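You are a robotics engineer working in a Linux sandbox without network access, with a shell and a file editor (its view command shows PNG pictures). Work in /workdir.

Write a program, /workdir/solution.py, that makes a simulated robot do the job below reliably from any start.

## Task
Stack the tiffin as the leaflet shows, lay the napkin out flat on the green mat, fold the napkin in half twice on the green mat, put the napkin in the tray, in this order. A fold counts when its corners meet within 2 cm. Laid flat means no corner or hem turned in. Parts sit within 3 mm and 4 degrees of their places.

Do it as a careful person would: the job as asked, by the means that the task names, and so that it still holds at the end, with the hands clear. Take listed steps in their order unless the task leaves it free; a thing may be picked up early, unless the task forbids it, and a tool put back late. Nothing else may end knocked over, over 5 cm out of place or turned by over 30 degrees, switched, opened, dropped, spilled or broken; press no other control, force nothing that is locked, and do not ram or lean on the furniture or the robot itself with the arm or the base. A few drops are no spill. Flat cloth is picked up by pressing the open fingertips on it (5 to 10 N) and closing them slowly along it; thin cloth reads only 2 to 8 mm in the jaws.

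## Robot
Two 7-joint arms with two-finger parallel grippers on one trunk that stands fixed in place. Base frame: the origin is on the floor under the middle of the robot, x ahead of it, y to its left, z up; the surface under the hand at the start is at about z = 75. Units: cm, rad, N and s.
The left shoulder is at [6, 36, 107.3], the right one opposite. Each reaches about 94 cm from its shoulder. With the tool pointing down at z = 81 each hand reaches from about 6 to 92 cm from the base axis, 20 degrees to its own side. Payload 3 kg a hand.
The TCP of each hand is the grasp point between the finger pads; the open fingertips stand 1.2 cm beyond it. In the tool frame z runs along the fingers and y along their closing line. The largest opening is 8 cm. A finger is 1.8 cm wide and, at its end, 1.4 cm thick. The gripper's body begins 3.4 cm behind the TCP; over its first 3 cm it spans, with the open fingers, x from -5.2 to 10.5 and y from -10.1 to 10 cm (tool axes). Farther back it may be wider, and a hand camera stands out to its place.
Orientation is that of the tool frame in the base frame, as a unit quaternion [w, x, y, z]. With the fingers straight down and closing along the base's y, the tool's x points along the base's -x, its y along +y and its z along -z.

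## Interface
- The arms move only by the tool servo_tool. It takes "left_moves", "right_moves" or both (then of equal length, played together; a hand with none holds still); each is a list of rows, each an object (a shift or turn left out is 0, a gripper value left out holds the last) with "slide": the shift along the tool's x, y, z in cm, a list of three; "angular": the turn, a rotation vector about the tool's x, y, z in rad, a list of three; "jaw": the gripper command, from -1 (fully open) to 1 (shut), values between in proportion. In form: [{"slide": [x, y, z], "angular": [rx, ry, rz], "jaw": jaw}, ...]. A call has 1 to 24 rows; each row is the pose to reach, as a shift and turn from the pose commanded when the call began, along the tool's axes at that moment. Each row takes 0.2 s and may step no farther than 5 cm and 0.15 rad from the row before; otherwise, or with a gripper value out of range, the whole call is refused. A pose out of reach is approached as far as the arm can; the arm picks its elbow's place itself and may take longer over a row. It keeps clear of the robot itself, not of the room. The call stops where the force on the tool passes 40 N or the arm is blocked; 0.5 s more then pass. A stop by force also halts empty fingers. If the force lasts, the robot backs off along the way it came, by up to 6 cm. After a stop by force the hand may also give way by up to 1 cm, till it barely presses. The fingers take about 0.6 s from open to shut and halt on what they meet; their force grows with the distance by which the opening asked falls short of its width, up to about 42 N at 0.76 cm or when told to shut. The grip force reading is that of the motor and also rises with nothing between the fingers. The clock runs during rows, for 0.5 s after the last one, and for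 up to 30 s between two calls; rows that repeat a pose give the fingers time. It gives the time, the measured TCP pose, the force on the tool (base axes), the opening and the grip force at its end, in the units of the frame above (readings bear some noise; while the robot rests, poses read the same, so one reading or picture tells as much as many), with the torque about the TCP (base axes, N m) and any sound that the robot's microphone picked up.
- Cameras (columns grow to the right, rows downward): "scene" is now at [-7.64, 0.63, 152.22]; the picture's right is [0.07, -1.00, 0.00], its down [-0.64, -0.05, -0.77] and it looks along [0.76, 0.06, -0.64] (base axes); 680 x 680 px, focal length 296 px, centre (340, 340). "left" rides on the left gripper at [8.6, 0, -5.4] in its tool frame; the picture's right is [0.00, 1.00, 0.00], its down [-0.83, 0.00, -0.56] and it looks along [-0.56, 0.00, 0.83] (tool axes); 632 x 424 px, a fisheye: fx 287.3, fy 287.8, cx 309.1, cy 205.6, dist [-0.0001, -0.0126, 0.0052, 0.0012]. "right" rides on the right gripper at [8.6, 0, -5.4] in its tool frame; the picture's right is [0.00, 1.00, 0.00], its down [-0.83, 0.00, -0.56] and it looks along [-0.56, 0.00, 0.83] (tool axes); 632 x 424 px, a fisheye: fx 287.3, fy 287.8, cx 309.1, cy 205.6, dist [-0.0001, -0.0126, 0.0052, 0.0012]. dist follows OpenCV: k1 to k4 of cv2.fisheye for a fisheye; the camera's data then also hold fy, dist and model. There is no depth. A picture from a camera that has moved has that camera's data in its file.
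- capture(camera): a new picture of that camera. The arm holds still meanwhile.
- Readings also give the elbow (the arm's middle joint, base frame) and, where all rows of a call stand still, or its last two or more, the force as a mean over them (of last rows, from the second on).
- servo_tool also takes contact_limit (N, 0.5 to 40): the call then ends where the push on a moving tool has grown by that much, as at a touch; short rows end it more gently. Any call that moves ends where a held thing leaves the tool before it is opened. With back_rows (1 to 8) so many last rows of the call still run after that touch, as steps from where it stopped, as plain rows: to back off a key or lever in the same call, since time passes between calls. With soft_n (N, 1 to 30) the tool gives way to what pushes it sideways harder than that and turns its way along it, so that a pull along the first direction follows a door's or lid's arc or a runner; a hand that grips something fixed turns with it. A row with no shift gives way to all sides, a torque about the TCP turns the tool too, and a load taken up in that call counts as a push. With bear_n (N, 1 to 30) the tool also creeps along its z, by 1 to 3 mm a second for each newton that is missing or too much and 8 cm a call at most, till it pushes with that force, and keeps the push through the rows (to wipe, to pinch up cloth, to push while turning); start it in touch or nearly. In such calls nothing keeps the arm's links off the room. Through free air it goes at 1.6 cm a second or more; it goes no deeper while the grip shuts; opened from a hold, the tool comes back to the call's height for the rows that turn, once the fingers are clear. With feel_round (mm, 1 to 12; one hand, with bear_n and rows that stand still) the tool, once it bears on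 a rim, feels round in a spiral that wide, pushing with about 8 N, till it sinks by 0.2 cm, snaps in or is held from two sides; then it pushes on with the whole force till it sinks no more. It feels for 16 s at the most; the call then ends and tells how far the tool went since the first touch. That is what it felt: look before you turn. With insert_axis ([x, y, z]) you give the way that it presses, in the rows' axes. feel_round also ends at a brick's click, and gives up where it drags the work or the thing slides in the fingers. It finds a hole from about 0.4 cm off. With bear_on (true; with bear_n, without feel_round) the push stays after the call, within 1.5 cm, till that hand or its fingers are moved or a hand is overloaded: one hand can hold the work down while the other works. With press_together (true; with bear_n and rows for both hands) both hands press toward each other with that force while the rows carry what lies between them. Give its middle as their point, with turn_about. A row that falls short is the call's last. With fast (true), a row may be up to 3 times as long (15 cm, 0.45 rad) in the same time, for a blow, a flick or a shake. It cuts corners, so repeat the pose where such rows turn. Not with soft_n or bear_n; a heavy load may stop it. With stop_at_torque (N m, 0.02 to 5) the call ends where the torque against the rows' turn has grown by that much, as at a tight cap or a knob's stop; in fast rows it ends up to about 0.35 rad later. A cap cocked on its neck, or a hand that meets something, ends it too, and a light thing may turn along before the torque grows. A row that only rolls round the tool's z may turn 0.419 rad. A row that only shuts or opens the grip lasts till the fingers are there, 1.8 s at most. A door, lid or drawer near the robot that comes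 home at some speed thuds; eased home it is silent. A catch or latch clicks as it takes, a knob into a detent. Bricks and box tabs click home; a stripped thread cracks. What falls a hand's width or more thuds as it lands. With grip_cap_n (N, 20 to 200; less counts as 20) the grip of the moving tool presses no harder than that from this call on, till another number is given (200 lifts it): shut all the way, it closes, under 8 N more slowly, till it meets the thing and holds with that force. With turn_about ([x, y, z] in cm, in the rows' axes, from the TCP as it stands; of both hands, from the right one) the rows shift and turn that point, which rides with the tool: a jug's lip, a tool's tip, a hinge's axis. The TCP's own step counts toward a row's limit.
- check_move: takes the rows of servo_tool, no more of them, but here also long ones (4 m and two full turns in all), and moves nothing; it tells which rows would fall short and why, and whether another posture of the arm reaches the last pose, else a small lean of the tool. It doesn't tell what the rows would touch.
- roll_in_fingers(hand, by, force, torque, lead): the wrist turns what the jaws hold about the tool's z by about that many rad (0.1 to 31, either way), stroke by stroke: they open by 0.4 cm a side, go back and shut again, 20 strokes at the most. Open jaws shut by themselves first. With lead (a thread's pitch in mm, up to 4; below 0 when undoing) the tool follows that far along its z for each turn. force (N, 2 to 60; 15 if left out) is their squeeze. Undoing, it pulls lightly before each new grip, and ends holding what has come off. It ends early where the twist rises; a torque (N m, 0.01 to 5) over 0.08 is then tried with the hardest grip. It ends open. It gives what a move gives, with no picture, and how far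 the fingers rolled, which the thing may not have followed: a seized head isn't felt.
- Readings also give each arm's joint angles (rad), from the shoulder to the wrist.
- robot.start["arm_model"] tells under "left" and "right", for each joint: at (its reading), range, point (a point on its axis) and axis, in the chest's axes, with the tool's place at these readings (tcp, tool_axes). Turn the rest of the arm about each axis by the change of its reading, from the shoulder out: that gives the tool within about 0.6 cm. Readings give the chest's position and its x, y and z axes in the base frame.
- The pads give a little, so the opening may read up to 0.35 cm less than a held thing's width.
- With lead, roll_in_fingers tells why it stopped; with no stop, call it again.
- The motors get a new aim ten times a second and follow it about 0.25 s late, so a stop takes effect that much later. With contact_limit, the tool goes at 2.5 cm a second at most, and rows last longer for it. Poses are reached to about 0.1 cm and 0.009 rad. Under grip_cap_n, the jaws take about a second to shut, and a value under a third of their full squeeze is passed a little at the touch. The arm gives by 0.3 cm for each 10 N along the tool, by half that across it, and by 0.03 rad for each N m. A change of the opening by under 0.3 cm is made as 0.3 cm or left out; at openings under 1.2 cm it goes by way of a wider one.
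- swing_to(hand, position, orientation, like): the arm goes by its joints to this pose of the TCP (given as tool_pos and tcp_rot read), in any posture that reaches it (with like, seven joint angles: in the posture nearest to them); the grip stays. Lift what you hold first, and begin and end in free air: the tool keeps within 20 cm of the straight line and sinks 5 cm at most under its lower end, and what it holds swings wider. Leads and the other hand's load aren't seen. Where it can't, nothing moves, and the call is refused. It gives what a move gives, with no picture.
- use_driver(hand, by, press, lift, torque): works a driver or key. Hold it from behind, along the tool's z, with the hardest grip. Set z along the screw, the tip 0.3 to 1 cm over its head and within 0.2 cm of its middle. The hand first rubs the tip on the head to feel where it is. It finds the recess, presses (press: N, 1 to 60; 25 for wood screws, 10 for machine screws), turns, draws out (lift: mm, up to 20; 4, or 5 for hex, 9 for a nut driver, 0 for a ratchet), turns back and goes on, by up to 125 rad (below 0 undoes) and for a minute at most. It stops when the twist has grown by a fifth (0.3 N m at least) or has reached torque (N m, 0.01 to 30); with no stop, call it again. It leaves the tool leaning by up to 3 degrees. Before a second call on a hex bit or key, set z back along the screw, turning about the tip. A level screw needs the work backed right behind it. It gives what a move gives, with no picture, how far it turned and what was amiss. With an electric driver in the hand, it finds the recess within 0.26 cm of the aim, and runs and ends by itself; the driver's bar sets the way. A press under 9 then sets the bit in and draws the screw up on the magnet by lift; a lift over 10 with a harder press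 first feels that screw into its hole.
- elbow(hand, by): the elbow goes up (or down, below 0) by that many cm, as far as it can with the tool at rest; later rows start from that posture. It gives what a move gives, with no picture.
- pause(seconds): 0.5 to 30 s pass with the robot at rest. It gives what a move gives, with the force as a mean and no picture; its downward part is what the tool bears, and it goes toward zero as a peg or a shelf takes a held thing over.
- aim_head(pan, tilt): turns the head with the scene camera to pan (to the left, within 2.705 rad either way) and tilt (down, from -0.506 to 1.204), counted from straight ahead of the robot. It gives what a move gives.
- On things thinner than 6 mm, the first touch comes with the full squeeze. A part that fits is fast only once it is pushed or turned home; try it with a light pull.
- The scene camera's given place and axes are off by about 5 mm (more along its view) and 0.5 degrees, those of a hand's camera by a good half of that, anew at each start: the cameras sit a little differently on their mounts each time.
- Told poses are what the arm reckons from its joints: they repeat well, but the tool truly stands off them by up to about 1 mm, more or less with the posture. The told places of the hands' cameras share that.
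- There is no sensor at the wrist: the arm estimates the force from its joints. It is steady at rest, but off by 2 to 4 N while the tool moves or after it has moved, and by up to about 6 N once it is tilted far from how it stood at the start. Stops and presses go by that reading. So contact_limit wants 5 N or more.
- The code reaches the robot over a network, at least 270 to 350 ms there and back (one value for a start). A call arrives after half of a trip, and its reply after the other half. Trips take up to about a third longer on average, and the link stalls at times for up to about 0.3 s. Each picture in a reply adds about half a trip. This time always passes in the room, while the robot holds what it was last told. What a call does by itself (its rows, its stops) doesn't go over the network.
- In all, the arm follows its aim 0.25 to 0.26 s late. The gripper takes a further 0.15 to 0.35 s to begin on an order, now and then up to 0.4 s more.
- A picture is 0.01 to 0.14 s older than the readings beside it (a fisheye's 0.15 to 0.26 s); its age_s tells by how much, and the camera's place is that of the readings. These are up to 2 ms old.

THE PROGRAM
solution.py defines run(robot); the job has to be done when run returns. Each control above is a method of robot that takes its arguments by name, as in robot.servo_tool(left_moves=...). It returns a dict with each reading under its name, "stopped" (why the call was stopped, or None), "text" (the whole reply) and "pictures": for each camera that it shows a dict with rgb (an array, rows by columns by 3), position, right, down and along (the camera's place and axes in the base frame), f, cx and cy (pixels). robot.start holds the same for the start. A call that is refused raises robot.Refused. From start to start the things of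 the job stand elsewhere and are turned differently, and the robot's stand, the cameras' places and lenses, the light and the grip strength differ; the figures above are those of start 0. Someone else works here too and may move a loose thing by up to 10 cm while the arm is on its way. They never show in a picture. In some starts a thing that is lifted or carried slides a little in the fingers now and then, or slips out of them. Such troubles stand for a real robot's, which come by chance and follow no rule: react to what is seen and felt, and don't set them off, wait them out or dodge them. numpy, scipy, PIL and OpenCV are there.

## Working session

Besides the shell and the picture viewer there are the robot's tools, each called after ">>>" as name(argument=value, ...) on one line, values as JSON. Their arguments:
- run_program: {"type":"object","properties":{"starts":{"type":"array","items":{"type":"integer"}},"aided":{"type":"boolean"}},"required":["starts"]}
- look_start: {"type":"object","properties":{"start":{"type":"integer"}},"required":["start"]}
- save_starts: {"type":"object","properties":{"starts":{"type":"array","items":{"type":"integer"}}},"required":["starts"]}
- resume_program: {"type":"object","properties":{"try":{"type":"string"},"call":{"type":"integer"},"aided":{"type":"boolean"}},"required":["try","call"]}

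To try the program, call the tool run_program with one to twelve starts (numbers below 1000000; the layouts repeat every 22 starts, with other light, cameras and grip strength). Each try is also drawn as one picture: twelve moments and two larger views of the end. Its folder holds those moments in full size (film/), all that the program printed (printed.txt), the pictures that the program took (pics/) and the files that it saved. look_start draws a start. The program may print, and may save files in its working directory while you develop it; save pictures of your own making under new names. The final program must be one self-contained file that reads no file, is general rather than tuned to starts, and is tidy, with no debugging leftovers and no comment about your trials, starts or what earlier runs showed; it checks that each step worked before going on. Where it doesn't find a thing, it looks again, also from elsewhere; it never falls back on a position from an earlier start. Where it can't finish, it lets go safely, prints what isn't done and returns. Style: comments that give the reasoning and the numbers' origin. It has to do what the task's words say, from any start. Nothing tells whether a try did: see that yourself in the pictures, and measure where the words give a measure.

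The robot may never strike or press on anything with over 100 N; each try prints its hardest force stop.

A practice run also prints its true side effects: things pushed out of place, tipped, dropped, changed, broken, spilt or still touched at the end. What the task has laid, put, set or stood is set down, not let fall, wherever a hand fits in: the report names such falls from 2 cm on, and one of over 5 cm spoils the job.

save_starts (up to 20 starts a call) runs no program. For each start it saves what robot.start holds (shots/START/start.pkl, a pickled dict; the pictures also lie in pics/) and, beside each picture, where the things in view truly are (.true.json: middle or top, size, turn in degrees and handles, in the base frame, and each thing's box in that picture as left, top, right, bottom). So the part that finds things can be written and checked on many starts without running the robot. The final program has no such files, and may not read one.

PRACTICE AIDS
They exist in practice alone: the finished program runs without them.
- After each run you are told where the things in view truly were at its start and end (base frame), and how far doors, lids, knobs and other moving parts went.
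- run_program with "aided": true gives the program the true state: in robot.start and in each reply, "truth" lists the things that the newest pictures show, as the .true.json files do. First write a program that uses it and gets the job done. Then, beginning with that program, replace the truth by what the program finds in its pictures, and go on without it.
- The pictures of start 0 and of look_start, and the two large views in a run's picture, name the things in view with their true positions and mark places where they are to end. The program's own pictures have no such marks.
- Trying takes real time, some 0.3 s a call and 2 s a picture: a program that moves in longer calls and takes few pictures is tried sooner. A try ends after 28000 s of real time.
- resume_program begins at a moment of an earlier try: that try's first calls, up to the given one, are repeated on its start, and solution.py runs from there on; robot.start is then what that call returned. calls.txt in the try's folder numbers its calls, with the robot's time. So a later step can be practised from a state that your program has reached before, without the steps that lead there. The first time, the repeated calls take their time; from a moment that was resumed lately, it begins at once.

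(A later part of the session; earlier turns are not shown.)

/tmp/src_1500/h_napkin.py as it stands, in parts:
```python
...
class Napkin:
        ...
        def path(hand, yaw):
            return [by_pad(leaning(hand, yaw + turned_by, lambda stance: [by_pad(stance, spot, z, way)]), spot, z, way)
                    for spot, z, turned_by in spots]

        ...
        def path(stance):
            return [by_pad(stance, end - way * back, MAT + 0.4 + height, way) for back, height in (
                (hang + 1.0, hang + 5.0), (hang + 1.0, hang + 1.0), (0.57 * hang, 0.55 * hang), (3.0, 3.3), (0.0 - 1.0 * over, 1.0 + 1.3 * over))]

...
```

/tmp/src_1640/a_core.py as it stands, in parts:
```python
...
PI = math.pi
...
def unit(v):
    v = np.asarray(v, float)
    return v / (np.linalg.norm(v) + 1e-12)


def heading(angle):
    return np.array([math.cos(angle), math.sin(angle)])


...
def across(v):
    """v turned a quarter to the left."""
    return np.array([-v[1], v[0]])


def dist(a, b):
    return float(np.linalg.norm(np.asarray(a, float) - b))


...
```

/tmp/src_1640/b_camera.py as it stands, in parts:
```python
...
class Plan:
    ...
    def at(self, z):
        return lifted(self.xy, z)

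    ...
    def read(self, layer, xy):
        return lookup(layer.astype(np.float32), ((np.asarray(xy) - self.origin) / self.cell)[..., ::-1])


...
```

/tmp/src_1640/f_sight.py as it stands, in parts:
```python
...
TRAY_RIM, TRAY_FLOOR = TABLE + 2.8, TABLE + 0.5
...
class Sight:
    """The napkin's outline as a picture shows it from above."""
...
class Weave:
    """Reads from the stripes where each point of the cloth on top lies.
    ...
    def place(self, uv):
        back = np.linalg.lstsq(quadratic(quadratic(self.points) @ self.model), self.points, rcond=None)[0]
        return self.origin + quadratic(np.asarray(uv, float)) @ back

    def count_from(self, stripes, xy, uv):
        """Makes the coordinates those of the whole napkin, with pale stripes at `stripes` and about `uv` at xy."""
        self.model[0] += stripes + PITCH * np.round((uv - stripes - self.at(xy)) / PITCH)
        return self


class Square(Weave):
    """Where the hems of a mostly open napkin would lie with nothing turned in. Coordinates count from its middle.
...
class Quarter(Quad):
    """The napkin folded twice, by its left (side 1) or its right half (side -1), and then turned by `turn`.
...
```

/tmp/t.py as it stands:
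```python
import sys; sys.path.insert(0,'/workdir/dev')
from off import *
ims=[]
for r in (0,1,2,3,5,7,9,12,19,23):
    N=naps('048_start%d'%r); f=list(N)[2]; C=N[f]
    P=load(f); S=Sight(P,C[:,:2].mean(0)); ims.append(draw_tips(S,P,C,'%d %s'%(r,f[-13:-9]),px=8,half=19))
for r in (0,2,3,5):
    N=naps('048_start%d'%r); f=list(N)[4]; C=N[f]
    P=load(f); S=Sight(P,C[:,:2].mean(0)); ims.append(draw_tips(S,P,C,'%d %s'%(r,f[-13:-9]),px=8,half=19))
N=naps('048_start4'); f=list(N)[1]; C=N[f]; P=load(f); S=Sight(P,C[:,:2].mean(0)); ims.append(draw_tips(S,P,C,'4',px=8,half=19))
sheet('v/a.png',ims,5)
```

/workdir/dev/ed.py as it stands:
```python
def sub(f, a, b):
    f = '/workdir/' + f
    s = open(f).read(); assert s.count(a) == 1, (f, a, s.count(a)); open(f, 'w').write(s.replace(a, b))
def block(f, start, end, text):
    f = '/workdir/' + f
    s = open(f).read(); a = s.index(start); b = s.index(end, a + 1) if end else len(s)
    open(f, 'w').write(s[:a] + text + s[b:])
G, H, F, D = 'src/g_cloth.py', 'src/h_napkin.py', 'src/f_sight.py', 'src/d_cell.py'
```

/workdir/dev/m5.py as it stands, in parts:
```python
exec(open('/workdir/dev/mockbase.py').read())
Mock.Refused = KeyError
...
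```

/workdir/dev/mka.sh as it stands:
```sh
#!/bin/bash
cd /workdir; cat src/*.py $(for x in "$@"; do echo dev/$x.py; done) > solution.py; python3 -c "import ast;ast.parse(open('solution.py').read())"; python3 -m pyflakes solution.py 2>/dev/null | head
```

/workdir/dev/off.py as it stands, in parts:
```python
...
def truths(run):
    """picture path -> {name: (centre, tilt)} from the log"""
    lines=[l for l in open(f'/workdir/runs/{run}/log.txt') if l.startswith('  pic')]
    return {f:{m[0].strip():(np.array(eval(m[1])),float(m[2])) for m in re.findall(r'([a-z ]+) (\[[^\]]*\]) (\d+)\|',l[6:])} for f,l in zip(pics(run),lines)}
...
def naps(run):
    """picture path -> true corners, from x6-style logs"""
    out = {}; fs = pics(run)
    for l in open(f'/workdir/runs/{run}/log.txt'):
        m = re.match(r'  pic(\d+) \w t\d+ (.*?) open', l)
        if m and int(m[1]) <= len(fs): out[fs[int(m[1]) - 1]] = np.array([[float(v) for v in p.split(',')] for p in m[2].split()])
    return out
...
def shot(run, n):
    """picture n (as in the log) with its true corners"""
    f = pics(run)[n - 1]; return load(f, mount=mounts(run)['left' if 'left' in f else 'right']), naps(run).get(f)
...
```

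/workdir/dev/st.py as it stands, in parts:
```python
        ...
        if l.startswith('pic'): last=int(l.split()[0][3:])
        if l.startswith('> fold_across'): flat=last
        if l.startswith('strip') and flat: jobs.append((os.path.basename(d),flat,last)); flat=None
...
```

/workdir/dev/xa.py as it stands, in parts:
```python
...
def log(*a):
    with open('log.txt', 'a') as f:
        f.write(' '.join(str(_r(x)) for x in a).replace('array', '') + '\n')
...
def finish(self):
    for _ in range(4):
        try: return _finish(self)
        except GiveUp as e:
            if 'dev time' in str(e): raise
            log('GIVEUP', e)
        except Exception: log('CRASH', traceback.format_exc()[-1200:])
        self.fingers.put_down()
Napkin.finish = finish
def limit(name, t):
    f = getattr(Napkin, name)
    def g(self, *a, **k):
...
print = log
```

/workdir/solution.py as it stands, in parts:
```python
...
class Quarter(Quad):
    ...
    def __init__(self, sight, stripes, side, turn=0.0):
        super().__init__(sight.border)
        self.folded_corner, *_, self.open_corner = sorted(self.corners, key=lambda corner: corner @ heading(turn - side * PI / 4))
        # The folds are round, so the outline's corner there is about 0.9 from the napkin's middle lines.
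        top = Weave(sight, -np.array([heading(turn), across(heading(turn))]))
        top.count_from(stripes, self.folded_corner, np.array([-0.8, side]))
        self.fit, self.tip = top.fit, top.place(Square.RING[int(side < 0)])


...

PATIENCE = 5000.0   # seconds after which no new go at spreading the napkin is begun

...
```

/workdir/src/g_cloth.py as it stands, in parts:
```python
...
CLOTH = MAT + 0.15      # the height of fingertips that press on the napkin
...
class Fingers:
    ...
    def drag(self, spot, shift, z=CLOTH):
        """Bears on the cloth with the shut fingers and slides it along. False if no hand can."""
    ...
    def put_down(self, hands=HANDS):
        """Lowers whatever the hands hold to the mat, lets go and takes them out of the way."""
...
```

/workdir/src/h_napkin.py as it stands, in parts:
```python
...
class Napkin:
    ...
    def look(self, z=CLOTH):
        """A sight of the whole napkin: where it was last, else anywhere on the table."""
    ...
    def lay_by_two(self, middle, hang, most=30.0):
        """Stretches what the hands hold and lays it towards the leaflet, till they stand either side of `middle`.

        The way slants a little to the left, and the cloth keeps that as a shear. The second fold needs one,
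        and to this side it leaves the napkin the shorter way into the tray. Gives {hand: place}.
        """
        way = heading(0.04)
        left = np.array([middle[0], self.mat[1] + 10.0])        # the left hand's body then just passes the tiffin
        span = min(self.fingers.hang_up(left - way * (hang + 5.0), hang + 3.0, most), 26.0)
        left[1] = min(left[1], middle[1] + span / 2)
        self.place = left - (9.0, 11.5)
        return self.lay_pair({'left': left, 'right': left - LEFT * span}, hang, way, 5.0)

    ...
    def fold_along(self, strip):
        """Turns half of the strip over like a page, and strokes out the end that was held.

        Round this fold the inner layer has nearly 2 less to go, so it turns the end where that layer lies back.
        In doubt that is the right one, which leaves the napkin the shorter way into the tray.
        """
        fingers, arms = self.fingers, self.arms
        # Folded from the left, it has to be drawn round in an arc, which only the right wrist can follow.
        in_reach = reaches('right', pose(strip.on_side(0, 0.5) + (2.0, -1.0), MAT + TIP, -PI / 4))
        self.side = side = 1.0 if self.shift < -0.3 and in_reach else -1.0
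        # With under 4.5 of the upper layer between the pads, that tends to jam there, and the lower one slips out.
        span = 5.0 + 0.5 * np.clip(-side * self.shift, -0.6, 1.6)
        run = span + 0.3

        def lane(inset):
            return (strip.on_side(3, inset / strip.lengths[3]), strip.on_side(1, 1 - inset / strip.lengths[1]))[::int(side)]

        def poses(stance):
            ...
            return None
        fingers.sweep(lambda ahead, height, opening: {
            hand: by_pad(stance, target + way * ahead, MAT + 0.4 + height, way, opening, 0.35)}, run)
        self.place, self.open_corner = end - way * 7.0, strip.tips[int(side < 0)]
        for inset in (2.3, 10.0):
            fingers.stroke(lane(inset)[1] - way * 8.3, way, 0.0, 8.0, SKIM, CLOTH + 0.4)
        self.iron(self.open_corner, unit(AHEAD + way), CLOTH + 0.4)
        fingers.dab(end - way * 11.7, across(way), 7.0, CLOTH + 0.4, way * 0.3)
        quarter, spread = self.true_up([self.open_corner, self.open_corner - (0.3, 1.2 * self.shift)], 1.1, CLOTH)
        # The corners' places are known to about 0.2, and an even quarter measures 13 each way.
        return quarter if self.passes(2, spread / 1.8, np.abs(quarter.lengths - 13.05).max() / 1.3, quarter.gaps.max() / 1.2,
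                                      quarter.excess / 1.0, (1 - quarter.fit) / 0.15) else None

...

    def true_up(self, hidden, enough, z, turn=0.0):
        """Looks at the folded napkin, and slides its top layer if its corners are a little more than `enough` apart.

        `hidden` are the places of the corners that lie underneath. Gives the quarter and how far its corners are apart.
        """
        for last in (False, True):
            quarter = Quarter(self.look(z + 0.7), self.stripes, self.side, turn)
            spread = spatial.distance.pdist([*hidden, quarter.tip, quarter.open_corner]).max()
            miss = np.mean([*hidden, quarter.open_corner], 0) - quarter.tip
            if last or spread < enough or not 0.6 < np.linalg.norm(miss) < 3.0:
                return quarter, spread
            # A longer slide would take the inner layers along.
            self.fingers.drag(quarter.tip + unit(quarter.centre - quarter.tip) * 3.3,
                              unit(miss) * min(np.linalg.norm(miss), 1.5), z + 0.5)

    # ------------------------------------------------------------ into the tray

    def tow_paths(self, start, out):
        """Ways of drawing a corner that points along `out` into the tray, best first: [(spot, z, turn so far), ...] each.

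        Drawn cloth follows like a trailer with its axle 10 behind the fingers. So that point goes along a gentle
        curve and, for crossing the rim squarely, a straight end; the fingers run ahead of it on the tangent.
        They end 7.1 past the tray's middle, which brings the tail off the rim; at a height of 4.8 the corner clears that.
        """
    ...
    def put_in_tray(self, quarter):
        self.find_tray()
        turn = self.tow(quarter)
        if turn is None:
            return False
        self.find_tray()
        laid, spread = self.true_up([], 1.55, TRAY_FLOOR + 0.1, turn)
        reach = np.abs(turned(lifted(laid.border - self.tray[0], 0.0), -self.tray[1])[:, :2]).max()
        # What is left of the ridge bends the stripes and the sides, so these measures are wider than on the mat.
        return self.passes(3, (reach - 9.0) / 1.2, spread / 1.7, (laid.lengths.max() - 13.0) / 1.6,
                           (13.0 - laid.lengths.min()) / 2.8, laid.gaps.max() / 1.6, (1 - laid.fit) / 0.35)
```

```bash
cd /workdir; cat src/e_tiffin.py src/z_main.py
```

```text
# ---------------------------------------------------------------- the tiffin

# The order is the leaflet's. Sizes were measured in pictures and by touch; heights count from the table.
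PARTS = ('rice tin', 'dal tin', 'stew tin', 'lid')
NEST = 3.9          # a tin is 4.6 high and sinks 0.7 into the one below
FLOOR = 0.3         # the carrier's base plate
BASE = circle(4.52, 0.4)
FRAME = joined(line((6.1, -2.5, 7.5), (6.1, 2.5, 7.5)),     # the bail hangs towards x, the posts stand along y
               *(line((x, y, 2.0), (x, y, 12.0)) for x in (-0.8, 0.8) for y in (-5.0, 5.0)))

# The wire of a part's rim, that rim's height, the radius and height of the grip, the opening for it,
# and the least swing in the fingers that a picture shows for sure (the fingers hide half of the lid).
Kind = collections.namedtuple('Kind', 'rim height radius grip opening swing')
# A tin is pinched by its wall, with the fingertips just short of the food; the lid by its knob (2.3 wide).
TIN = Kind(joined(circle(4.55, 0.0), circle(4.67, 0.0)), height=4.58, radius=4.64, grip=4.2, opening=2.0, swing=0.07)
LID = Kind(circle(4.76, 0.0, 64), height=0.8, radius=0.0, grip=3.0, opening=5.0, swing=0.14)


def kind_of(name):
    return LID if name == 'lid' else TIN


def food_in(pictures, xy):
    """Green and blue as shares of red are about 0.45 and 0.2 in stew, 0.75 and 0.2 in dal, 0.95 and 0.9 in rice."""
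    red, green, blue = colour_at(pictures, xy, 2.0, TABLE + 3.5)
    return 'rice tin' if blue > 0.6 * red else 'dal tin' if green > 0.6 * red else 'stew tin'


def has_knob(pictures, xy):
    """The black knob is about half as bright as the lid round it."""
    return colour_at(pictures, xy, 0.5, TABLE + 3.4).sum() < 0.7 * colour_at(pictures, xy, 3.0, TABLE + 1.4).sum()


def find_parts(pictures, centre, half):
    """{name: xy} of the tins and the lid. True rims fit by 0.4 and more, chance ones by 0.3 at most."""
    found = {}
    for fit, xy in best_places(pictures, TIN.rim, centre, half, 6, TABLE + TIN.height):
        if fit > 0.33:
            found.setdefault(food_in(pictures, xy), xy)
    for fit, xy in best_places(pictures, LID.rim, centre, half, 6, TABLE + LID.height):
        if fit > 0.3 and has_knob(pictures, xy):
            found.setdefault('lid', xy)
    return found


def top_ring(count):
    """The topmost circle of the carrier with so many parts in it."""
    kind = kind_of(PARTS[count - 1])
    return kind.rim + [0, 0, FLOOR + NEST * (count - 1) + kind.height] if count else BASE


def find_stack(pictures, count, centre, half):
    """(fit, axis, the way that the bail hangs): the ring gives likely places, posts and bail decide."""
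    ring = top_ring(count)
    return max((fit_turning(pictures, joined(ring, FRAME), xy) for _, xy in best_places(pictures, ring, centre, half, 6)),
               key=lambda found: found[0])


class Tiffin:
    """Stacks the tins and the lid in the carrier, with the hand on whose side it stands."""

    def __init__(self, cell):
        self.cell, self.arms = cell, cell.arms
        self.hand = self.axis = self.bail = None
        self.places = {}
        self.count = 0

    def stack(self):
        if not any(self.look_round(hand) for hand in HANDS):
            raise GiveUp('the carrier is not to be seen')
        failures = 0
        while self.count < len(PARTS):
            name = PARTS[self.count]
            if name in self.places and self.put_on(name):
                continue
            failures += 1
            if failures > 12 or not self.look_round(self.hand):
                raise GiveUp(f'the {name} could not be stacked')
            if name == 'lid' and name in self.places:
                self.draw_lid_nearer()
        if not (self.press_home() or self.press_home()):
            raise GiveUp('the lid does not go down')

    def look_round(self, hand):
        """Finds the carrier and the loose parts anew, if need be from three more sides. True if the carrier is seen."""
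        side, seen = SIDE[hand], False
        centre = self.cell.mat[:2] + (0, 32 * side)
        for turns in ((1.2, 0.0, -1.2), (-0.6, 1.6, 0.6)):
            pictures = [self.cell.look(hand, centre + shift, 32, side * turn)
                        for turn, shift in zip(turns, ((0, 4 * side), (-9, -2 * side), (6, -6 * side)))]
            places = find_parts(pictures, centre, (32, 28))
            # A part that is nowhere on the table may have got into the carrier without being seen there.
            counts = [self.count] + [self.count + 1] * (self.hand is not None and PARTS[self.count] not in places)
            (fit, axis, bail), count = max(((find_stack(pictures, count, centre, (26, 22)), count) for count in counts),
                                           key=lambda found: found[0][0])
            if fit > 0.27:      # the carrier fits by 0.35 and more, other things by 0.22 at most
                self.hand, self.axis, self.bail, self.count, seen = hand, axis, bail, count, True
                self.places = {name: xy for name, xy in places.items() if name in PARTS[count:] and dist(xy, axis) > 5}
                self.note_obstacles()
                if len(self.places) == len(PARTS) - count:
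                    break
        return seen

    def note_obstacles(self):
        posts = box_points((-0.8, 0.8), (-5.6, 5.6), (1, 14), (2, 2, 10))
        bail = box_points((1, 6.4), (-5.6, 5.6), (7, 11.5), (4, 7, 2))
        tins = [circle(4.8, FLOOR + NEST * k + 0.7)[0] for k in range(self.count + 1)]
        obstacles = self.cell.obstacles
        obstacles['tiffin'] = turned(np.concatenate([posts, bail] + tins), self.bail) + lifted(self.axis, TABLE)
        for name in PARTS:
            obstacles.pop(name, None)
        for name, xy in self.places.items():
            obstacles[name] = np.r_[circle(4.8, kind_of(name).height)[0], [[0, 0, 3.5]]] + lifted(xy, TABLE)

    def plan(self, name):
        """The hand's pose for taking the part and its yaw for setting it in, or None.

        A tin goes in held on the side away from the bail, where the gripper's body passes between the posts.
        The lid can lie so far off that the fingers have to lean.
        """
        kind, hand, xy = kind_of(name), self.hand, self.places[name]
        easy = azimuth(hand, self.axis) - 0.7 * SIDE[hand]      # the middle of the wrist's range
        leans = (0.0,) if kind is TIN else (0.0, 0.2, 0.4, 0.6, -0.2, -0.4, -0.6)
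        best, best_merit = None, -math.inf
        for yaw, side, lean in itertools.product(np.arange(-4.5, 4.5, 0.13), (1, -1), leans):
            take = pose(xy + across(heading(yaw)) * side * kind.radius, TABLE + kind.grip, yaw, heading(yaw) * lean)
            yaw_in = nearest_turn(self.bail + side * PI / 2, easy) if kind is TIN else nearest_turn(self.bail, yaw, PI)
            if not reaches(hand, take) or not reaches(hand, pose(self.axis, TABLE + 8, yaw_in)):
                continue
            gap = self.cell.clearance(take, kind.opening, ignore=(name,))
            merit = min(gap, 3.0) - 3 * abs(lean) - 0.2 * abs(yaw - yaw_in) - 0.2 * abs(yaw - easy)
            if gap > 0.4 and merit > best_merit:
                best, best_merit = (take, yaw_in), merit
        return best

    def draw_lid_nearer(self):
        """If the lid lies too far off for an upright grip, slides it towards where the tins stood.

        The shut fingers bear on it between rim and knob, 2.9 short of its middle, where it is 1.4 high.
        """
        hand, xy, plan = self.hand, self.places['lid'], self.plan('lid')
        if plan and not plan[0][4:].any():
            return
        out, wanted = azimuth(hand, xy), self.cell.mat[:2] + (11.0, 35.0 * SIDE[hand]) - xy
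        for length, lean, aside in itertools.product((14.0, 8.0), np.arange(0.0, 0.75, 0.1), (0.0, 0.4, -0.4)):
            shift = unit(wanted) * min(length, np.linalg.norm(wanted))
            for turn in sorted(np.arange(-3.0, 1.7, 0.25), key=abs):
                p = by_pad(pose((0, 0), 0, out + turn * SIDE[hand], heading(out + aside) * lean),
                           xy - heading(out) * 2.9, TABLE + 1.4, heading(out))
                if all(reaches(hand, q) and stretch(hand, q) < 70.0 and self.cell.clearance(q, 0.0, ignore=('lid',)) > 0.7
                       for q in (shifted(p, shift * share) for share in (0.0, 0.3, 0.6, 1.0))):
                    if Fingers(self.cell).slide(hand, p, shift):
                        self.places['lid'] = xy + shift
                    return

    def take(self, name):
        """Looks at the part from just above, follows it if it has moved, and grips it. Gives the plan, or None."""
        arms, hand, kind = self.arms, self.hand, kind_of(name)
        for _ in range(3):
            plan = self.plan(name)
            if plan is None:
                return None
            take, yaw_in = plan
            self.cell.travel(hand, shifted(take, z=take[2] + 5), opening=kind.opening)
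            picture = self.cell.picture(hand)
            fit, xy = best_places([picture], kind.rim, self.places[name], 2.0, z=TABLE + kind.height)[0]
            if fit < 0.27:
                return None
            shift, self.places[name] = xy - self.places[name], xy
            if np.linalg.norm(shift) < 0.8:
                take = shifted(take, shift)
                if arms.go(hand, shifted(take, z=take[2] + 3), take, step=1.0, contact_limit=6):
                    arms.jaws([hand], 0, 0)
                    if arms.holds(hand):
                        return take, yaw_in
                    arms.jaws([hand], kind.opening)
                return None
        return None

    def put_on(self, name):
        """Takes the part to the carrier and sets it in. True if it is then seen in its place."""
        arms, hand, kind = self.arms, self.hand, kind_of(name)
        plan = self.take(name)
        if plan is None:
            return False
        take, yaw_in = plan
        rim = turned(lifted(self.places.pop(name), TABLE + kind.height) - take[:3], yaw_in - take[3])
        put = pose(self.axis - rim[:2], TABLE + FLOOR + NEST * self.count + kind.grip, yaw_in,
                   turned(lifted(take[4:], 0.0), yaw_in - take[3]))
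        if not (self.cell.travel(hand, shifted(put, z=OVER), step=2.5) and self.set_in(put, kind, rim)):
            if arms.holds(hand):
                self.cell.travel(hand, shifted(take, z=take[2] + 3), step=2.5)
                arms.touch([hand], take[2] - 1.0)
            self.let_go(kind)
            return False
        self.let_go(kind)
        fit, xy = best_places([self.cell.picture(hand)], top_ring(self.count + 1), self.axis, 1.5)[0]
        if fit < 0.27 or dist(xy, self.axis) > 0.8:
            return False
        # Only a shift beyond a part's play in its seat (1.5 mm) means that the carrier has moved.
        self.axis = self.axis + unit(xy - self.axis) * max(dist(xy, self.axis) - 0.15, 0.0)
        self.count += 1
        self.note_obstacles()
        return True

    def press_home(self):
        """A light push on the knob seats a lid that has wedged askew. True if it is then down."""
        arms, hand = self.arms, self.hand
        knob = pose(self.axis, TABLE + FLOOR + 3 * NEST + 3.5 + TIP, arms.at[hand][3])
        self.cell.travel(hand, shifted(knob, z=knob[2] + 1.8), opening=0)
        arms.touch([hand], knob[2] - 0.8)
        ring = [shifted(knob, heading(turn) * 0.15, arms.at[hand][2]) for turn in np.arange(8) * PI / 2]
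        arms.play({hand: [(p, None) for p in ring + [arms.at[hand]] * 2]}, bear_n=8)
        high = arms.at[hand][2] - knob[2]
        arms.rise([hand], OVER)
        return abs(high) < 0.5

    def let_go(self, kind):
        self.arms.jaws([self.hand], kind.opening - 0.5, None)
        self.arms.rise([self.hand], OVER, step=2.5)

    def set_in(self, put, kind, rim):
        """Lowers the held part to its seat, unless it has swung in the fingers or the carrier has gone."""
        arms, hand = self.arms, self.hand
        picture = self.cell.picture(hand)
        fit, slide, swing = fit_in_hand(picture, kind.rim + rim)
        if not arms.holds(hand) or fit > 0.2 and abs(swing) > kind.swing:
            return False
        if fit > 0.2 and np.linalg.norm(slide) > 0.35:      # less than that is within the fit's own error
            put = shifted(put, -slide[:2], put[2] - slide[2])
        picture.hide(arms.at[hand][:3] + rim + np.r_[circle(4.8, 0.0)[0], circle(4.8, -kind.height)[0]])
        if best_places([picture], top_ring(self.count), self.axis, 0.3)[0][0] < 0.15:
            return False
        z = TABLE + 14.5 + kind.grip
        for shift in (0.0, 0.3, -0.3):
            aim = shifted(put, heading(self.bail) * shift)
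            arms.go(hand, shifted(aim, z=max(z, arms.at[hand][2])), shifted(aim, z=z))
            self.lower(aim, kind)
            high = arms.at[hand][2] - put[2]
            # On its seat it stops within 0.3 of the height reckoned, on the rim below it 0.7 higher.
            if not arms.holds(hand) or not 0.45 < high < 1.3:
                return arms.holds(hand) and -0.7 < high <= 0.45
            z = put[2] + 2.0
            arms.rise([hand], z)
        return False

    def lower(self, put, kind):
        """Lowers the held part till it bears.

        The posts leave a tin 1 mm a side, and one that comes 3 mm off their middle wedges in their flared
        ends (12.5 to 14 high). A wiggle lets it slide in; a smaller one does the same at the seat.
        """
        along, sideways = heading(self.bail), across(heading(self.bail))
        rows, z = [], self.arms.at[self.hand][2]
        while z > put[2] - 0.8:
            foot, phase = z - kind.grip - TABLE, len(rows) * PI / 2
            flare = np.interp(foot, (10.8, 12.0, 13.6, 14.4), (0.0, 0.33, 0.33, 0.0)) * (kind is TIN)
            nest = np.interp(z - put[2], (0.0, 0.4, 1.0, 1.3), (0.0, 0.15, 0.15, 0.0))
            rows.append((shifted(put, sideways * flare * math.sin(phase) + along * nest * math.cos(phase), z), None))
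            z -= 0.15 if flare or z < put[2] + 1.8 else 0.5
        self.arms.play({self.hand: rows}, contact_limit=6)


# ---------------------------------------------------------------- the job

def run(robot):
    cell, napkin = Cell(robot), None
    try:
        cell.survey()
        Tiffin(cell).stack()
        napkin = Napkin(cell)
        napkin.finish()
    except GiveUp as reason:
        print(f'Giving up: {reason}.')
    finally:
        Fingers(cell).put_down()
    left = [step for step in Napkin.STEPS if step not in napkin.done] if napkin else ['stacking the tiffin', *Napkin.STEPS]
    print('Not done, or not within measure: ' + '; '.join(left) + '.' if left else 'All done.')
```

```bash
cd /workdir; cp -r src /tmp/src_1737; sed -n 40,80p dev/off.py; cat > /tmp/ed1.py <<'EOF'
exec(open('/workdir/dev/ed.py').read())
block(H, "    def true_up(self", "    # ------------------------------------------------------------ into the tray", '''    def true_up(self, hidden):
        """Slides the top layer till its corner is 0.5 beyond the two at `hidden`, underneath; and gives the quarter.

        Towing will draw it back by about 1. The layer below it follows a slide by two thirds, and so loses some of its lead.
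        """
        for enough in (0.6, 0.6, 1.0, math.inf):
            quarter = Quarter(self.look(CLOTH + 0.7), self.stripes, self.side)
            out = unit(quarter.tip - quarter.centre)
            miss = np.mean(hidden, 0) + out * 0.5 - quarter.tip
            # One slide goes 1.5 at most, or it would take all the layers along.
            if not (enough < np.linalg.norm(miss) < 3.8 and self.fingers.drag(
                    quarter.tip - out * 3.3, unit(miss) * min(np.linalg.norm(miss), 1.5), CLOTH + 0.5)):
                return quarter

''')
sub(H, """        quarter, spread = self.true_up([self.open_corner, self.open_corner - (0.3, 1.2 * self.shift)], 1.1, CLOTH)
""", """        hidden = [self.open_corner, self.open_corner - (0.3, 1.2 * self.shift)]
        quarter = self.true_up(hidden)
        spread = spatial.distance.pdist([*hidden, quarter.tip, quarter.open_corner]).max()
""")
sub(H, """        laid, spread = self.true_up([], 1.55, TRAY_FLOOR + 0.1, turn)
""", """        laid = Quarter(self.look(TRAY_FLOOR + 0.8), self.stripes, self.side, turn)
        spread = dist(laid.tip, laid.open_corner)
""")
sub(H, "self.shift < -0.3 and in_reach", "self.shift < -0.6 and in_reach")
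sub(H, """                return
            self.fingers.put_down()

    def passes""", """                return
            print(f'Beginning anew, as {self.STEPS[1 + bool(strip) + bool(quarter)]} has gone wrong.')
            self.fingers.put_down()

    def passes""")
sub(H, """        The way slants a little to the left, and the cloth keeps that as a shear. The second fold needs one,
        and to this side it leaves the napkin the shorter way into the tray. Gives {hand: place}.
""", """        The way slants a little to the left: a shear to that side suits the second fold that leaves the napkin
        the shorter way into the tray. Gives {hand: place}.
""")
EOF
python3 /tmp/ed1.py
cat > /tmp/an5.py <<'EOF'
import sys; sys.path.insert(0,'/workdir/dev')
from off import *
import glob
from multiprocessing import Pool
def job(d):
    run=os.path.basename(d); L=open(d+'/log.txt').read().split('\n'); out=[]
    last=None; stripes=None; turn=0.0; flatpic=None
    for l in L:
        m=re.match(r'  pic(\d+) ',l)
        if m: last=int(m[1])
        if l.startswith('square'): flatpic=last
        if l.startswith('> fold_across'):
            P,C=shot(run,flatpic); stripes=Square(Sight(P,C[:,:2].mean(0))).stripes; turn=0.0
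        m=re.match(r'   tow turn (-?[\d.]+)',l)
        if m: turn=float(m[1])
        if l.startswith('quarter'):
            side=float(re.search(r'side (-?[\d.]+)',l)[1]); P,C=shot(run,last)
            S=Sight(P,C[:,:2].mean(0)-heading(turn-side*PI/4)*8,(TRAY_FLOOR+0.8) if turn else CLOTH+0.7)
            q=Quarter(S,stripes,side,turn)
            top = Weave(S, -np.array([heading(turn), across(heading(turn))]))
            top.count_from(stripes,q.folded_corner,np.array([-0.8,side])); uf=top.at(q.folded_corner); uc=top.at(q.centre)
            top.count_from(stripes,q.centre,np.array([-7.3,7.5*side])); tip=top.place(Square.RING[int(side<0)])
            sp=spatial.distance.pdist(C[:,:2]).max()
            out.append('%s %d %s side %d uf %s uc %s old %.1f new %.1f true %.1f %s'%(run,last,'T' if turn else 'm',side,uf*(1,side),uc*(1,side),dist(q.tip,q.open_corner),dist(tip,q.open_corner),sp,'DIFF %.1f %.1f'%(np.linalg.norm(C[:,:2]-q.tip,axis=1).min(),np.linalg.norm(C[:,:2]-tip,axis=1).min()) if dist(tip,q.tip)>0.5 else ''))
    return out
def safe(d):
    try: return job(d)
    except Exception as e: return [d+' ERR '+repr(e)]
with Pool(8) as p:
    for o in p.map(safe,sorted(glob.glob('/workdir/runs/07[67]_*'))):
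        for l in o: print(l)
EOF
timeout 100 python3 /tmp/an5.py
```

```text
def draw(S, pic, label='', box=None, px=7, marks=()):
    c = S.centre if box is None else np.array(box[:2]); h = 23 if box is None else box[2]
    pl = Plan(c, h, 1 / px); im = np.ascontiguousarray(np.clip(pic.colours(pl.at(MAT + .15)) * 1.15, 0, 255)[::-1, ::-1]).astype(np.uint8); n = im.shape[0] - 1
    uv = lambda p: (int(round(n - (p[1] - pl.origin[1]) * px)), int(round(n - (p[0] - pl.origin[0]) * px)))
    for s in getattr(S, 'sides', []):
        cv2.line(im, uv(s.start + s.out * .5), uv(s.end + s.out * .5), (0, 255, 255) if s.hem > 0.4 else (255, 255, 0) if s.hem > 0.1 else (0, 0, 255), 1)
        if s.length > 9: cv2.putText(im, '%.0f' % s.length, uv((s.start + s.end) / 2 + s.out * 2), 0, 0.35, (255, 255, 255), 1)
    for m in marks: cv2.circle(im, uv(m), 3, (255, 0, 255), -1)
    cv2.putText(im, '%s A%.0f %s' % (label, S.area, '' if getattr(S, 'whole', 0) else 'cut'), (3, 12), 0, 0.4, (255, 255, 0), 1)
    return im
def naps(run):
    """picture path -> true corners, from x6-style logs"""
    out = {}; fs = pics(run)
    for l in open(f'/workdir/runs/{run}/log.txt'):
        m = re.match(r'  pic(\d+) \w t\d+ (.*?) open', l)
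        if m and int(m[1]) <= len(fs): out[fs[int(m[1]) - 1]] = np.array([[float(v) for v in p.split(',')] for p in m[2].split()])
    return out
def draw_tips(S, P, C=None, label='', px=7, half=20):
    c = S.centre; im = draw(S, P, label, box=(c[0], c[1], half), px=px); n = im.shape[0] - 1
    uv = lambda p: (int(round(n - (p[1] - c[1] + half) * px)), int(round(n - (p[0] - c[0] + half) * px)))
    for t in S.tips():
        col = (0, 255, 0) if t.likeness > 0.7 else (255, 255, 0)
        cv2.line(im, uv(t.place), uv(t.place + t.out * 1.5), col, 1); cv2.putText(im, '%d' % (t.likeness * 100), uv(t.place + t.out * 2.5 + (-.5, 1)), 0, 0.4, col, 1)
    if C is not None:
        for p in C: cv2.circle(im, uv(p), 3, (0, 255, 255), 1)
    return im
def draw_square(S, P, C=None, label='', px=7, half=21):
    Q = Square(S); c = Q.centre; im = draw(S, P, label + ' fit%.2f ex%.1f g%.1f' % (Q.fit, Q.excess, Q.gaps.max()), box=(c[0], c[1], half), px=px); n = im.shape[0] - 1
    uv = lambda p: (int(round(n - (p[1] - c[1] + half) * px)), int(round(n - (p[0] - c[0] + half) * px)))
    for h, f, g in zip(Q.hems, Q.feet, Q.gaps):
        cv2.circle(im, uv(h), 1, (255, 255, 0) if g > 0.8 else (0, 0, 255), -1)
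    if C is not None:
        for p in C: cv2.circle(im, uv(p), 3, (0, 255, 255), 1)
    return im
def mounts(run):
    l = open(f'/workdir/runs/{run}/log.txt').read()
    m = re.search(r'mounts (\[.*\])', l)
    return dict(zip(HANDS, np.array(eval(m[1])))) if m else {h: np.zeros(6) for h in HANDS}
def shot(run, n):
    """picture n (as in the log) with its true corners"""
    f = pics(run)[n - 1]; return load(f, mount=mounts(run)['left' if 'left' in f else 'right']), naps(run).get(f)
076_start178 48 m side 1 uf [-0.72  0.97] uc [-7.17  7.44] old 0.3 new 0.7 true 1.7 DIFF 0.3 0.7
076_start178 53 T side 1 uf [-1.59 -0.39] uc [-5.93  6.87] old 2.0 new 2.3 true 2.5 DIFF 1.8 1.4
076_start180 72 m side 1 uf [-0.82  0.88] uc [-7.22  7.47] old 0.6 new 1.1 true 2.5 DIFF 0.1 0.6
076_start182 46 m side 1 uf [-0.43  0.19] uc [-7.47  7.31] old 4.0 new 3.5 true 22.2 DIFF 0.8 1.3
076_start184 83 m side 1 uf [-0.4   1.85] uc [-1.78 11.11] old 13.7 new 7.8 true 17.5 DIFF 6.6 5.2
076_start184 96 m side -1 uf [-0.2   2.09] uc [-3.33  8.25] old 5.3 new 1.4 true 21.0 DIFF 5.4 1.2
076_start185 39 m side -1 uf [-0.02  1.  ] uc [-6.68  8.01] old 1.8 new 2.4 true 2.3 DIFF 0.4 0.9
076_start185 40 m side -1 uf [-0.04  0.91] uc [-6.76  7.69] old 1.4 new 2.0 true 1.6 DIFF 0.4 0.9
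076_start185 45 T side -1 uf [-0.49  1.05] uc [-6.85  7.88] old 1.8 new 2.4 true 1.6 DIFF 0.4 1.1
076_start185 60 m side 1 uf [-1.33  1.27] uc [-7.04  8.3 ] old 2.1 new 2.6 true 2.4 DIFF 0.0 0.7
076_start185 61 m side 1 uf [-1.26  1.16] uc [-7.    7.69] old 1.0 new 1.6 true 1.9 DIFF 0.2 0.5
076_start185 66 T side 1 uf [-1.55  0.73] uc [-8.85  7.28] old 0.9 new 2.4 true 1.7 DIFF 0.2 2.0
076_start186 60 m side -1 uf [-0.85  0.75] uc [-7.49  7.3 ] old 1.2 new 1.7 true 2.7 DIFF 0.2 0.7
076_start186 61 m side -1 uf [-0.85  0.72] uc [-7.18  7.57] old 1.1 new 1.5 true 2.7 DIFF 0.4 0.8
076_start186 66 T side -1 uf [-0.6   1.45] uc [-7.31  8.47] old 1.6 new 2.3 true 2.8 DIFF 0.1 0.7
076_start188 51 m side -1 uf [-0.94  1.04] uc [-7.52  7.51] old 0.6 new 1.3 true 0.9 DIFF 0.2 0.8
076_start188 52 m side -1 uf [-0.98  0.93] uc [-7.3   7.33] old 0.3 new 0.9 true 0.5 DIFF 0.1 0.7
076_start188 57 T side -1 uf [0.17 1.22] uc [-7.12  7.99] old 0.8 new 1.4 true 1.0 DIFF 0.2 0.7
076_start190 50 m side 1 uf [-0.86  0.92] uc [-7.4   7.51] old 0.9 new 1.4 true 1.5 DIFF 0.4 0.2
076_start190 55 T side 1 uf [-2.02  0.1 ] uc [-8.14  4.99] old 1.4 new 2.9 true 1.9 DIFF 1.6 0.7
076_start190 76 m side 1 uf [-0.8   1.49] uc [-7.18  8.25] old 1.0 new 1.6 true 5.6 DIFF 0.0 0.7
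076_start190 77 m side 1 uf [-0.99  1.33] uc [-7.17  7.75] old 0.3 new 0.8 true 5.6 DIFF 0.1 0.5
076_start190 82 T side 1 uf [-1.18  1.65] uc [-7.59  8.14] old 1.7 new 2.3 true 6.0 DIFF 0.5 0.9
076_start192 49 m side -1 uf [-0.01  0.96] uc [-6.7   7.64] old 1.0 new 1.6 true 1.5 DIFF 0.3 0.8
076_start192 54 T side -1 uf [-0.64  1.46] uc [-7.12  8.82] old 1.4 new 1.4 true 2.0 DIFF 0.2 1.5
076_start197 50 m side -1 uf [-0.11  0.21] uc [-6.98  6.95] old 0.2 new 0.5 true 1.3 DIFF 0.3 0.7
076_start197 55 T side -1 uf [-0.24  1.04] uc [-7.05  7.32] old 1.0 new 0.6 true 1.6 DIFF 0.4 0.6
076_start199 91 m side 1 uf [-0.62  1.22] uc [-7.6   7.98] old 1.3 new 1.9 true 1.4 DIFF 0.2 0.9
076_start199 92 m side 1 uf [-0.86  0.86] uc [-7.41  7.63] old 1.2 new 1.6 true 1.6 DIFF 0.3 0.9
076_start199 97 T side 1 uf [-1.97  0.11] uc [-6.86  8.68] old 5.8 new 4.2 true 10.8 DIFF 4.1 2.7
076_start217 59 m side -1 uf [-0.15  0.86] uc [-6.91  7.49] old 0.4 new 0.5 true 0.9 DIFF 0.1 0.3
076_start217 64 T side -1 uf [-0.09  1.2 ] uc [-6.99  9.02] old 2.8 new 2.3 true 2.4 DIFF 0.6 1.3
077_start182 31 m side -1 uf [-0.79  1.51] uc [-7.66  8.63] old 1.7 new 1.8 true 2.2 DIFF 0.1 2.0
077_start182 32 m side -1 uf [-0.92  1.39] uc [-7.28  7.95] old 0.8 new 1.4 true 1.2 DIFF 0.1 0.8
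077_start182 37 T side -1 uf [-0.91  1.63] uc [-7.37  8.46] old 2.0 new 2.6 true 1.7 DIFF 0.2 0.8
077_start182 38 T side -1 uf [-0.25  1.56] uc [-7.23  8.43] old 1.9 new 2.6 true 1.8 DIFF 0.2 0.8
077_start184 51 m side 1 uf [-1.46  1.09] uc [-6.92  7.61] old 0.7 new 1.3 true 1.1 DIFF 0.2 0.9
077_start184 56 T side 1 uf [-1.65  1.71] uc [-8.69  7.53] old 4.1 new 1.8 true 4.1 DIFF 0.2 0.8
077_start185 29 m side -1 uf [-1.16  1.46] uc [-7.71  8.4 ] old 1.8 new 2.4 true 3.7 DIFF 0.2 0.8
077_start185 30 m side -1 uf [-1.29  1.23] uc [-7.48  7.76] old 0.8 new 1.4 true 3.7 DIFF 0.2 0.7
077_start185 35 T side -1 uf [-1.16  1.71] uc [-7.67  8.54] old 2.6 new 1.4 true 2.6 DIFF 0.3 1.0
077_start185 36 T side -1 uf [-1.16  1.55] uc [-7.66  8.44] old 2.4 new 3.0 true 2.6 DIFF 0.3 0.8
077_start188 26 m side -1 uf [-1.01  1.47] uc [-7.56  7.95] old 1.1 new 1.8 true 1.4 DIFF 0.2 0.8
077_start188 27 m side -1 uf [-1.05  1.  ] uc [-7.35  7.6 ] old 0.9 new 1.4 true 1.1 DIFF 0.1 0.7
077_start188 32 T side -1 uf [-1.11  1.09] uc [-7.46  7.88] old 1.2 new 1.9 true 1.2 DIFF 0.1 0.7
077_start204 32 m side -1 uf [-0.4   1.51] uc [-6.91  8.31] old 1.4 new 2.0 true 2.1 DIFF 0.7 1.2
077_start204 33 m side -1 uf [-0.27  1.12] uc [-6.91  7.61] old 0.6 new 1.2 true 1.6 DIFF 0.4 0.9
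077_start204 38 T side -1 uf [0.18 1.53] uc [-7.47  8.43] old 2.9 new 3.5 true 3.1 DIFF 0.9 1.2
077_start204 39 T side -1 uf [-2.25  1.39] uc [-10.34   8.4 ] old 3.4 new 3.3 true 2.7 DIFF 2.0 1.3
077_start207 24 m side -1 uf [-0.4   1.22] uc [-6.75  8.29] old 2.4 new 3.0 true 3.5 DIFF 0.5 0.5
077_start207 25 m side -1 uf [-0.17  0.82] uc [-6.75  7.76] old 1.5 new 2.1 true 2.1 DIFF 0.5 0.5
077_start207 30 T side -1 uf [-0.02  1.34] uc [-6.75  7.94] old 2.0 new 2.5 true 2.6 DIFF 0.6 0.6
077_start207 31 T side -1 uf [0.02 1.24] uc [-6.75  7.92] old 2.0 new 2.5 true 2.6 DIFF 0.6 0.5
077_start210 31 m side -1 uf [0.09 1.7 ] uc [-6.98  8.46] old 1.7 new 1.5 true 2.7 DIFF 0.2 0.7
077_start210 32 m side -1 uf [-0.84  0.91] uc [-6.99  7.89] old 1.4 new 1.1 true 2.9 DIFF 0.0 0.2
077_start210 37 T side -1 uf [-0.96  1.47] uc [-7.85  8.43] old 2.6 new 2.5 true 2.6 DIFF 0.3 0.5
077_start210 38 T side -1 uf [-0.95  1.54] uc [-7.83  8.43] old 2.5 new 2.4 true 2.6 DIFF 0.3 0.5
077_start214 28 m side -1 uf [-1.31  0.8 ] uc [-7.05  7.6 ] old 1.0 new 1.6 true 1.1 DIFF 0.2 0.9
077_start214 29 m side -1 uf [-1.37  0.83] uc [-7.07  7.45] old 0.7 new 1.2 true 0.8 DIFF 0.2 0.9
077_start214 34 T side -1 uf [0.58 1.41] uc [-7.15  8.  ] old 0.9 new 1.6 true 1.0 DIFF 0.3 0.8
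```

```bash
cd /workdir; cat > /tmp/ed2.py <<'EOF'
exec(open('/workdir/dev/ed.py').read())
sub(F, """        # The folds are round, so the outline's corner there is about 0.9 from the napkin's middle lines.
""", """        # The folds are round, so the outline's corner there is about 0.9 from the napkin's middle lines.
        # A pinch bends that corner, so the count begins halfway on to the centre, 3.3 farther from each.
""")
sub(F, "top.count_from(stripes, self.folded_corner, np.array([-0.8, side]))", "top.count_from(stripes, (self.folded_corner + self.centre) / 2, np.array([-4.0, 4.4 * side]))")
sub(H, "PATIENCE = 5000.0 ", "PATIENCE = 1200.0 ")
EOF
python3 /tmp/ed2.py; sed -i 's/^            top = Weave.*//; s/^            top.count_from(stripes,q.folded.*/            uf=uc=np.zeros(2)/; s/^            top.count_from(stripes,q.centre.*/            tip=q.tip/' /tmp/an5.py; timeout 100 python3 /tmp/an5.py | awk '{print $1,$2,$3,$5,$(NF-4),$NF}' | paste - - - ; dev/mka.sh; cd /tmp/mk; rm -f log.txt; timeout 200 python3 t.py | tail -30; grep -n "drag\|PASS\|REJ\|logfail" log.txt | cut -c1-120 | head -40; cd /workdir; python3 -m pyflakes solution.py; grep -n "log(\|PATIENCE =" solution.py; wc -l solution.py; ls runs | sed 's/.*start//' | sort -n | tail -2
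```

```text
076_start178 48 m 1 0.3 1.7	076_start178 53 T 1 2.0 2.5	076_start180 72 m 1 0.6 2.5
076_start182 46 m 1 4.0 22.2	076_start184 83 m 1 10.0 17.5	076_start184 96 m -1 1.6 21.0
076_start185 39 m -1 1.8 2.3	076_start185 40 m -1 1.4 1.6	076_start185 45 T -1 1.8 1.6
076_start185 60 m 1 2.1 2.4	076_start185 61 m 1 1.0 1.9	076_start185 66 T 1 0.9 1.7
076_start186 60 m -1 1.2 2.7	076_start186 61 m -1 1.1 2.7	076_start186 66 T -1 1.6 2.8
076_start188 51 m -1 0.6 0.9	076_start188 52 m -1 0.3 0.5	076_start188 57 T -1 0.8 1.0
076_start190 50 m 1 0.9 1.5	076_start190 55 T 1 2.2 1.9	076_start190 76 m 1 1.0 5.6
076_start190 77 m 1 0.3 5.6	076_start190 82 T 1 1.7 6.0	076_start192 49 m -1 1.0 1.5
076_start192 54 T -1 1.4 2.0	076_start197 50 m -1 0.2 1.3	076_start197 55 T -1 1.0 1.6
076_start199 91 m 1 1.3 1.4	076_start199 92 m 1 1.2 1.6	076_start199 97 T 1 5.8 10.8
076_start217 59 m -1 0.4 0.9	076_start217 64 T -1 2.8 2.4	077_start182 31 m -1 1.7 2.2
077_start182 32 m -1 0.8 1.2	077_start182 37 T -1 2.0 1.7	077_start182 38 T -1 1.9 1.8
077_start184 51 m 1 0.7 1.1	077_start184 56 T 1 4.1 4.1	077_start185 29 m -1 1.8 3.7
077_start185 30 m -1 0.8 3.7	077_start185 35 T -1 2.6 2.6	077_start185 36 T -1 2.4 2.6
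077_start188 26 m -1 1.1 1.4	077_start188 27 m -1 0.9 1.1	077_start188 32 T -1 1.2 1.2
077_start204 32 m -1 1.4 2.1	077_start204 33 m -1 0.6 1.6	077_start204 38 T -1 2.9 3.1
077_start204 39 T -1 2.7 2.7	077_start207 24 m -1 2.4 3.5	077_start207 25 m -1 1.5 2.1
077_start207 30 T -1 2.0 2.6	077_start207 31 T -1 2.0 2.6	077_start210 31 m -1 1.7 2.7
077_start210 32 m -1 1.4 2.9	077_start210 37 T -1 2.6 2.6	077_start210 38 T -1 2.5 2.6
077_start214 28 m -1 1.0 1.1	077_start214 29 m -1 0.7 0.8	077_start214 34 T -1 0.9 1.0
False
right
right
giveup the napkin does not come to lie flat
False
    ('start', 'left', 'clear') (np.float64(-0.23), array([75.55, 12.  , 78.2 ,  1.1 , -0.05, -0.11]))
False
right
right
giveup the napkin does not come to lie flat
False
    ('start', 'left', 'clear') (np.float64(-0.23), array([75.55, 12.  , 78.2 ,  1.1 , -0.05, -0.11]))
5:PASS 0 [0.17] t7
34:PASS 1 [0.1  0.13 0.08 0.11 0.  ] t65
94:drag [1.16 0.96]
106:drag [1.15 0.96]
118:drag [1.15 0.97]
130:   logfail Traceback (most recent call last):   File "<string>", line 21, in g   File "<string>", line 87, in <lambd
158:REJECT 3 [-1.18  1.05 -0.2   0.13  0.09  1.43] t305
342:PASS 0 [0.17] t7
371:PASS 1 [0.1  0.13 0.08 0.11 0.  ] t65
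432:drag [1.13 0.98]
444:drag [1.16 0.96]
456:drag [1.16 0.95]
468:   logfail Traceback (most recent call last):   File "<string>", line 21, in g   File "<string>", line 87, in <lambd
469:PASS 2 [0.78 0.23 0.1  0.   0.  ] t258
497:REJECT 3 [-1.18  1.14 -0.2   0.13  0.09  1.43] t315
1365:PATIENCE = 1200.0   # seconds after which no new go at spreading the napkin is begun
1884 solution.py
214
217
python3.13: No module named pyflakes
```

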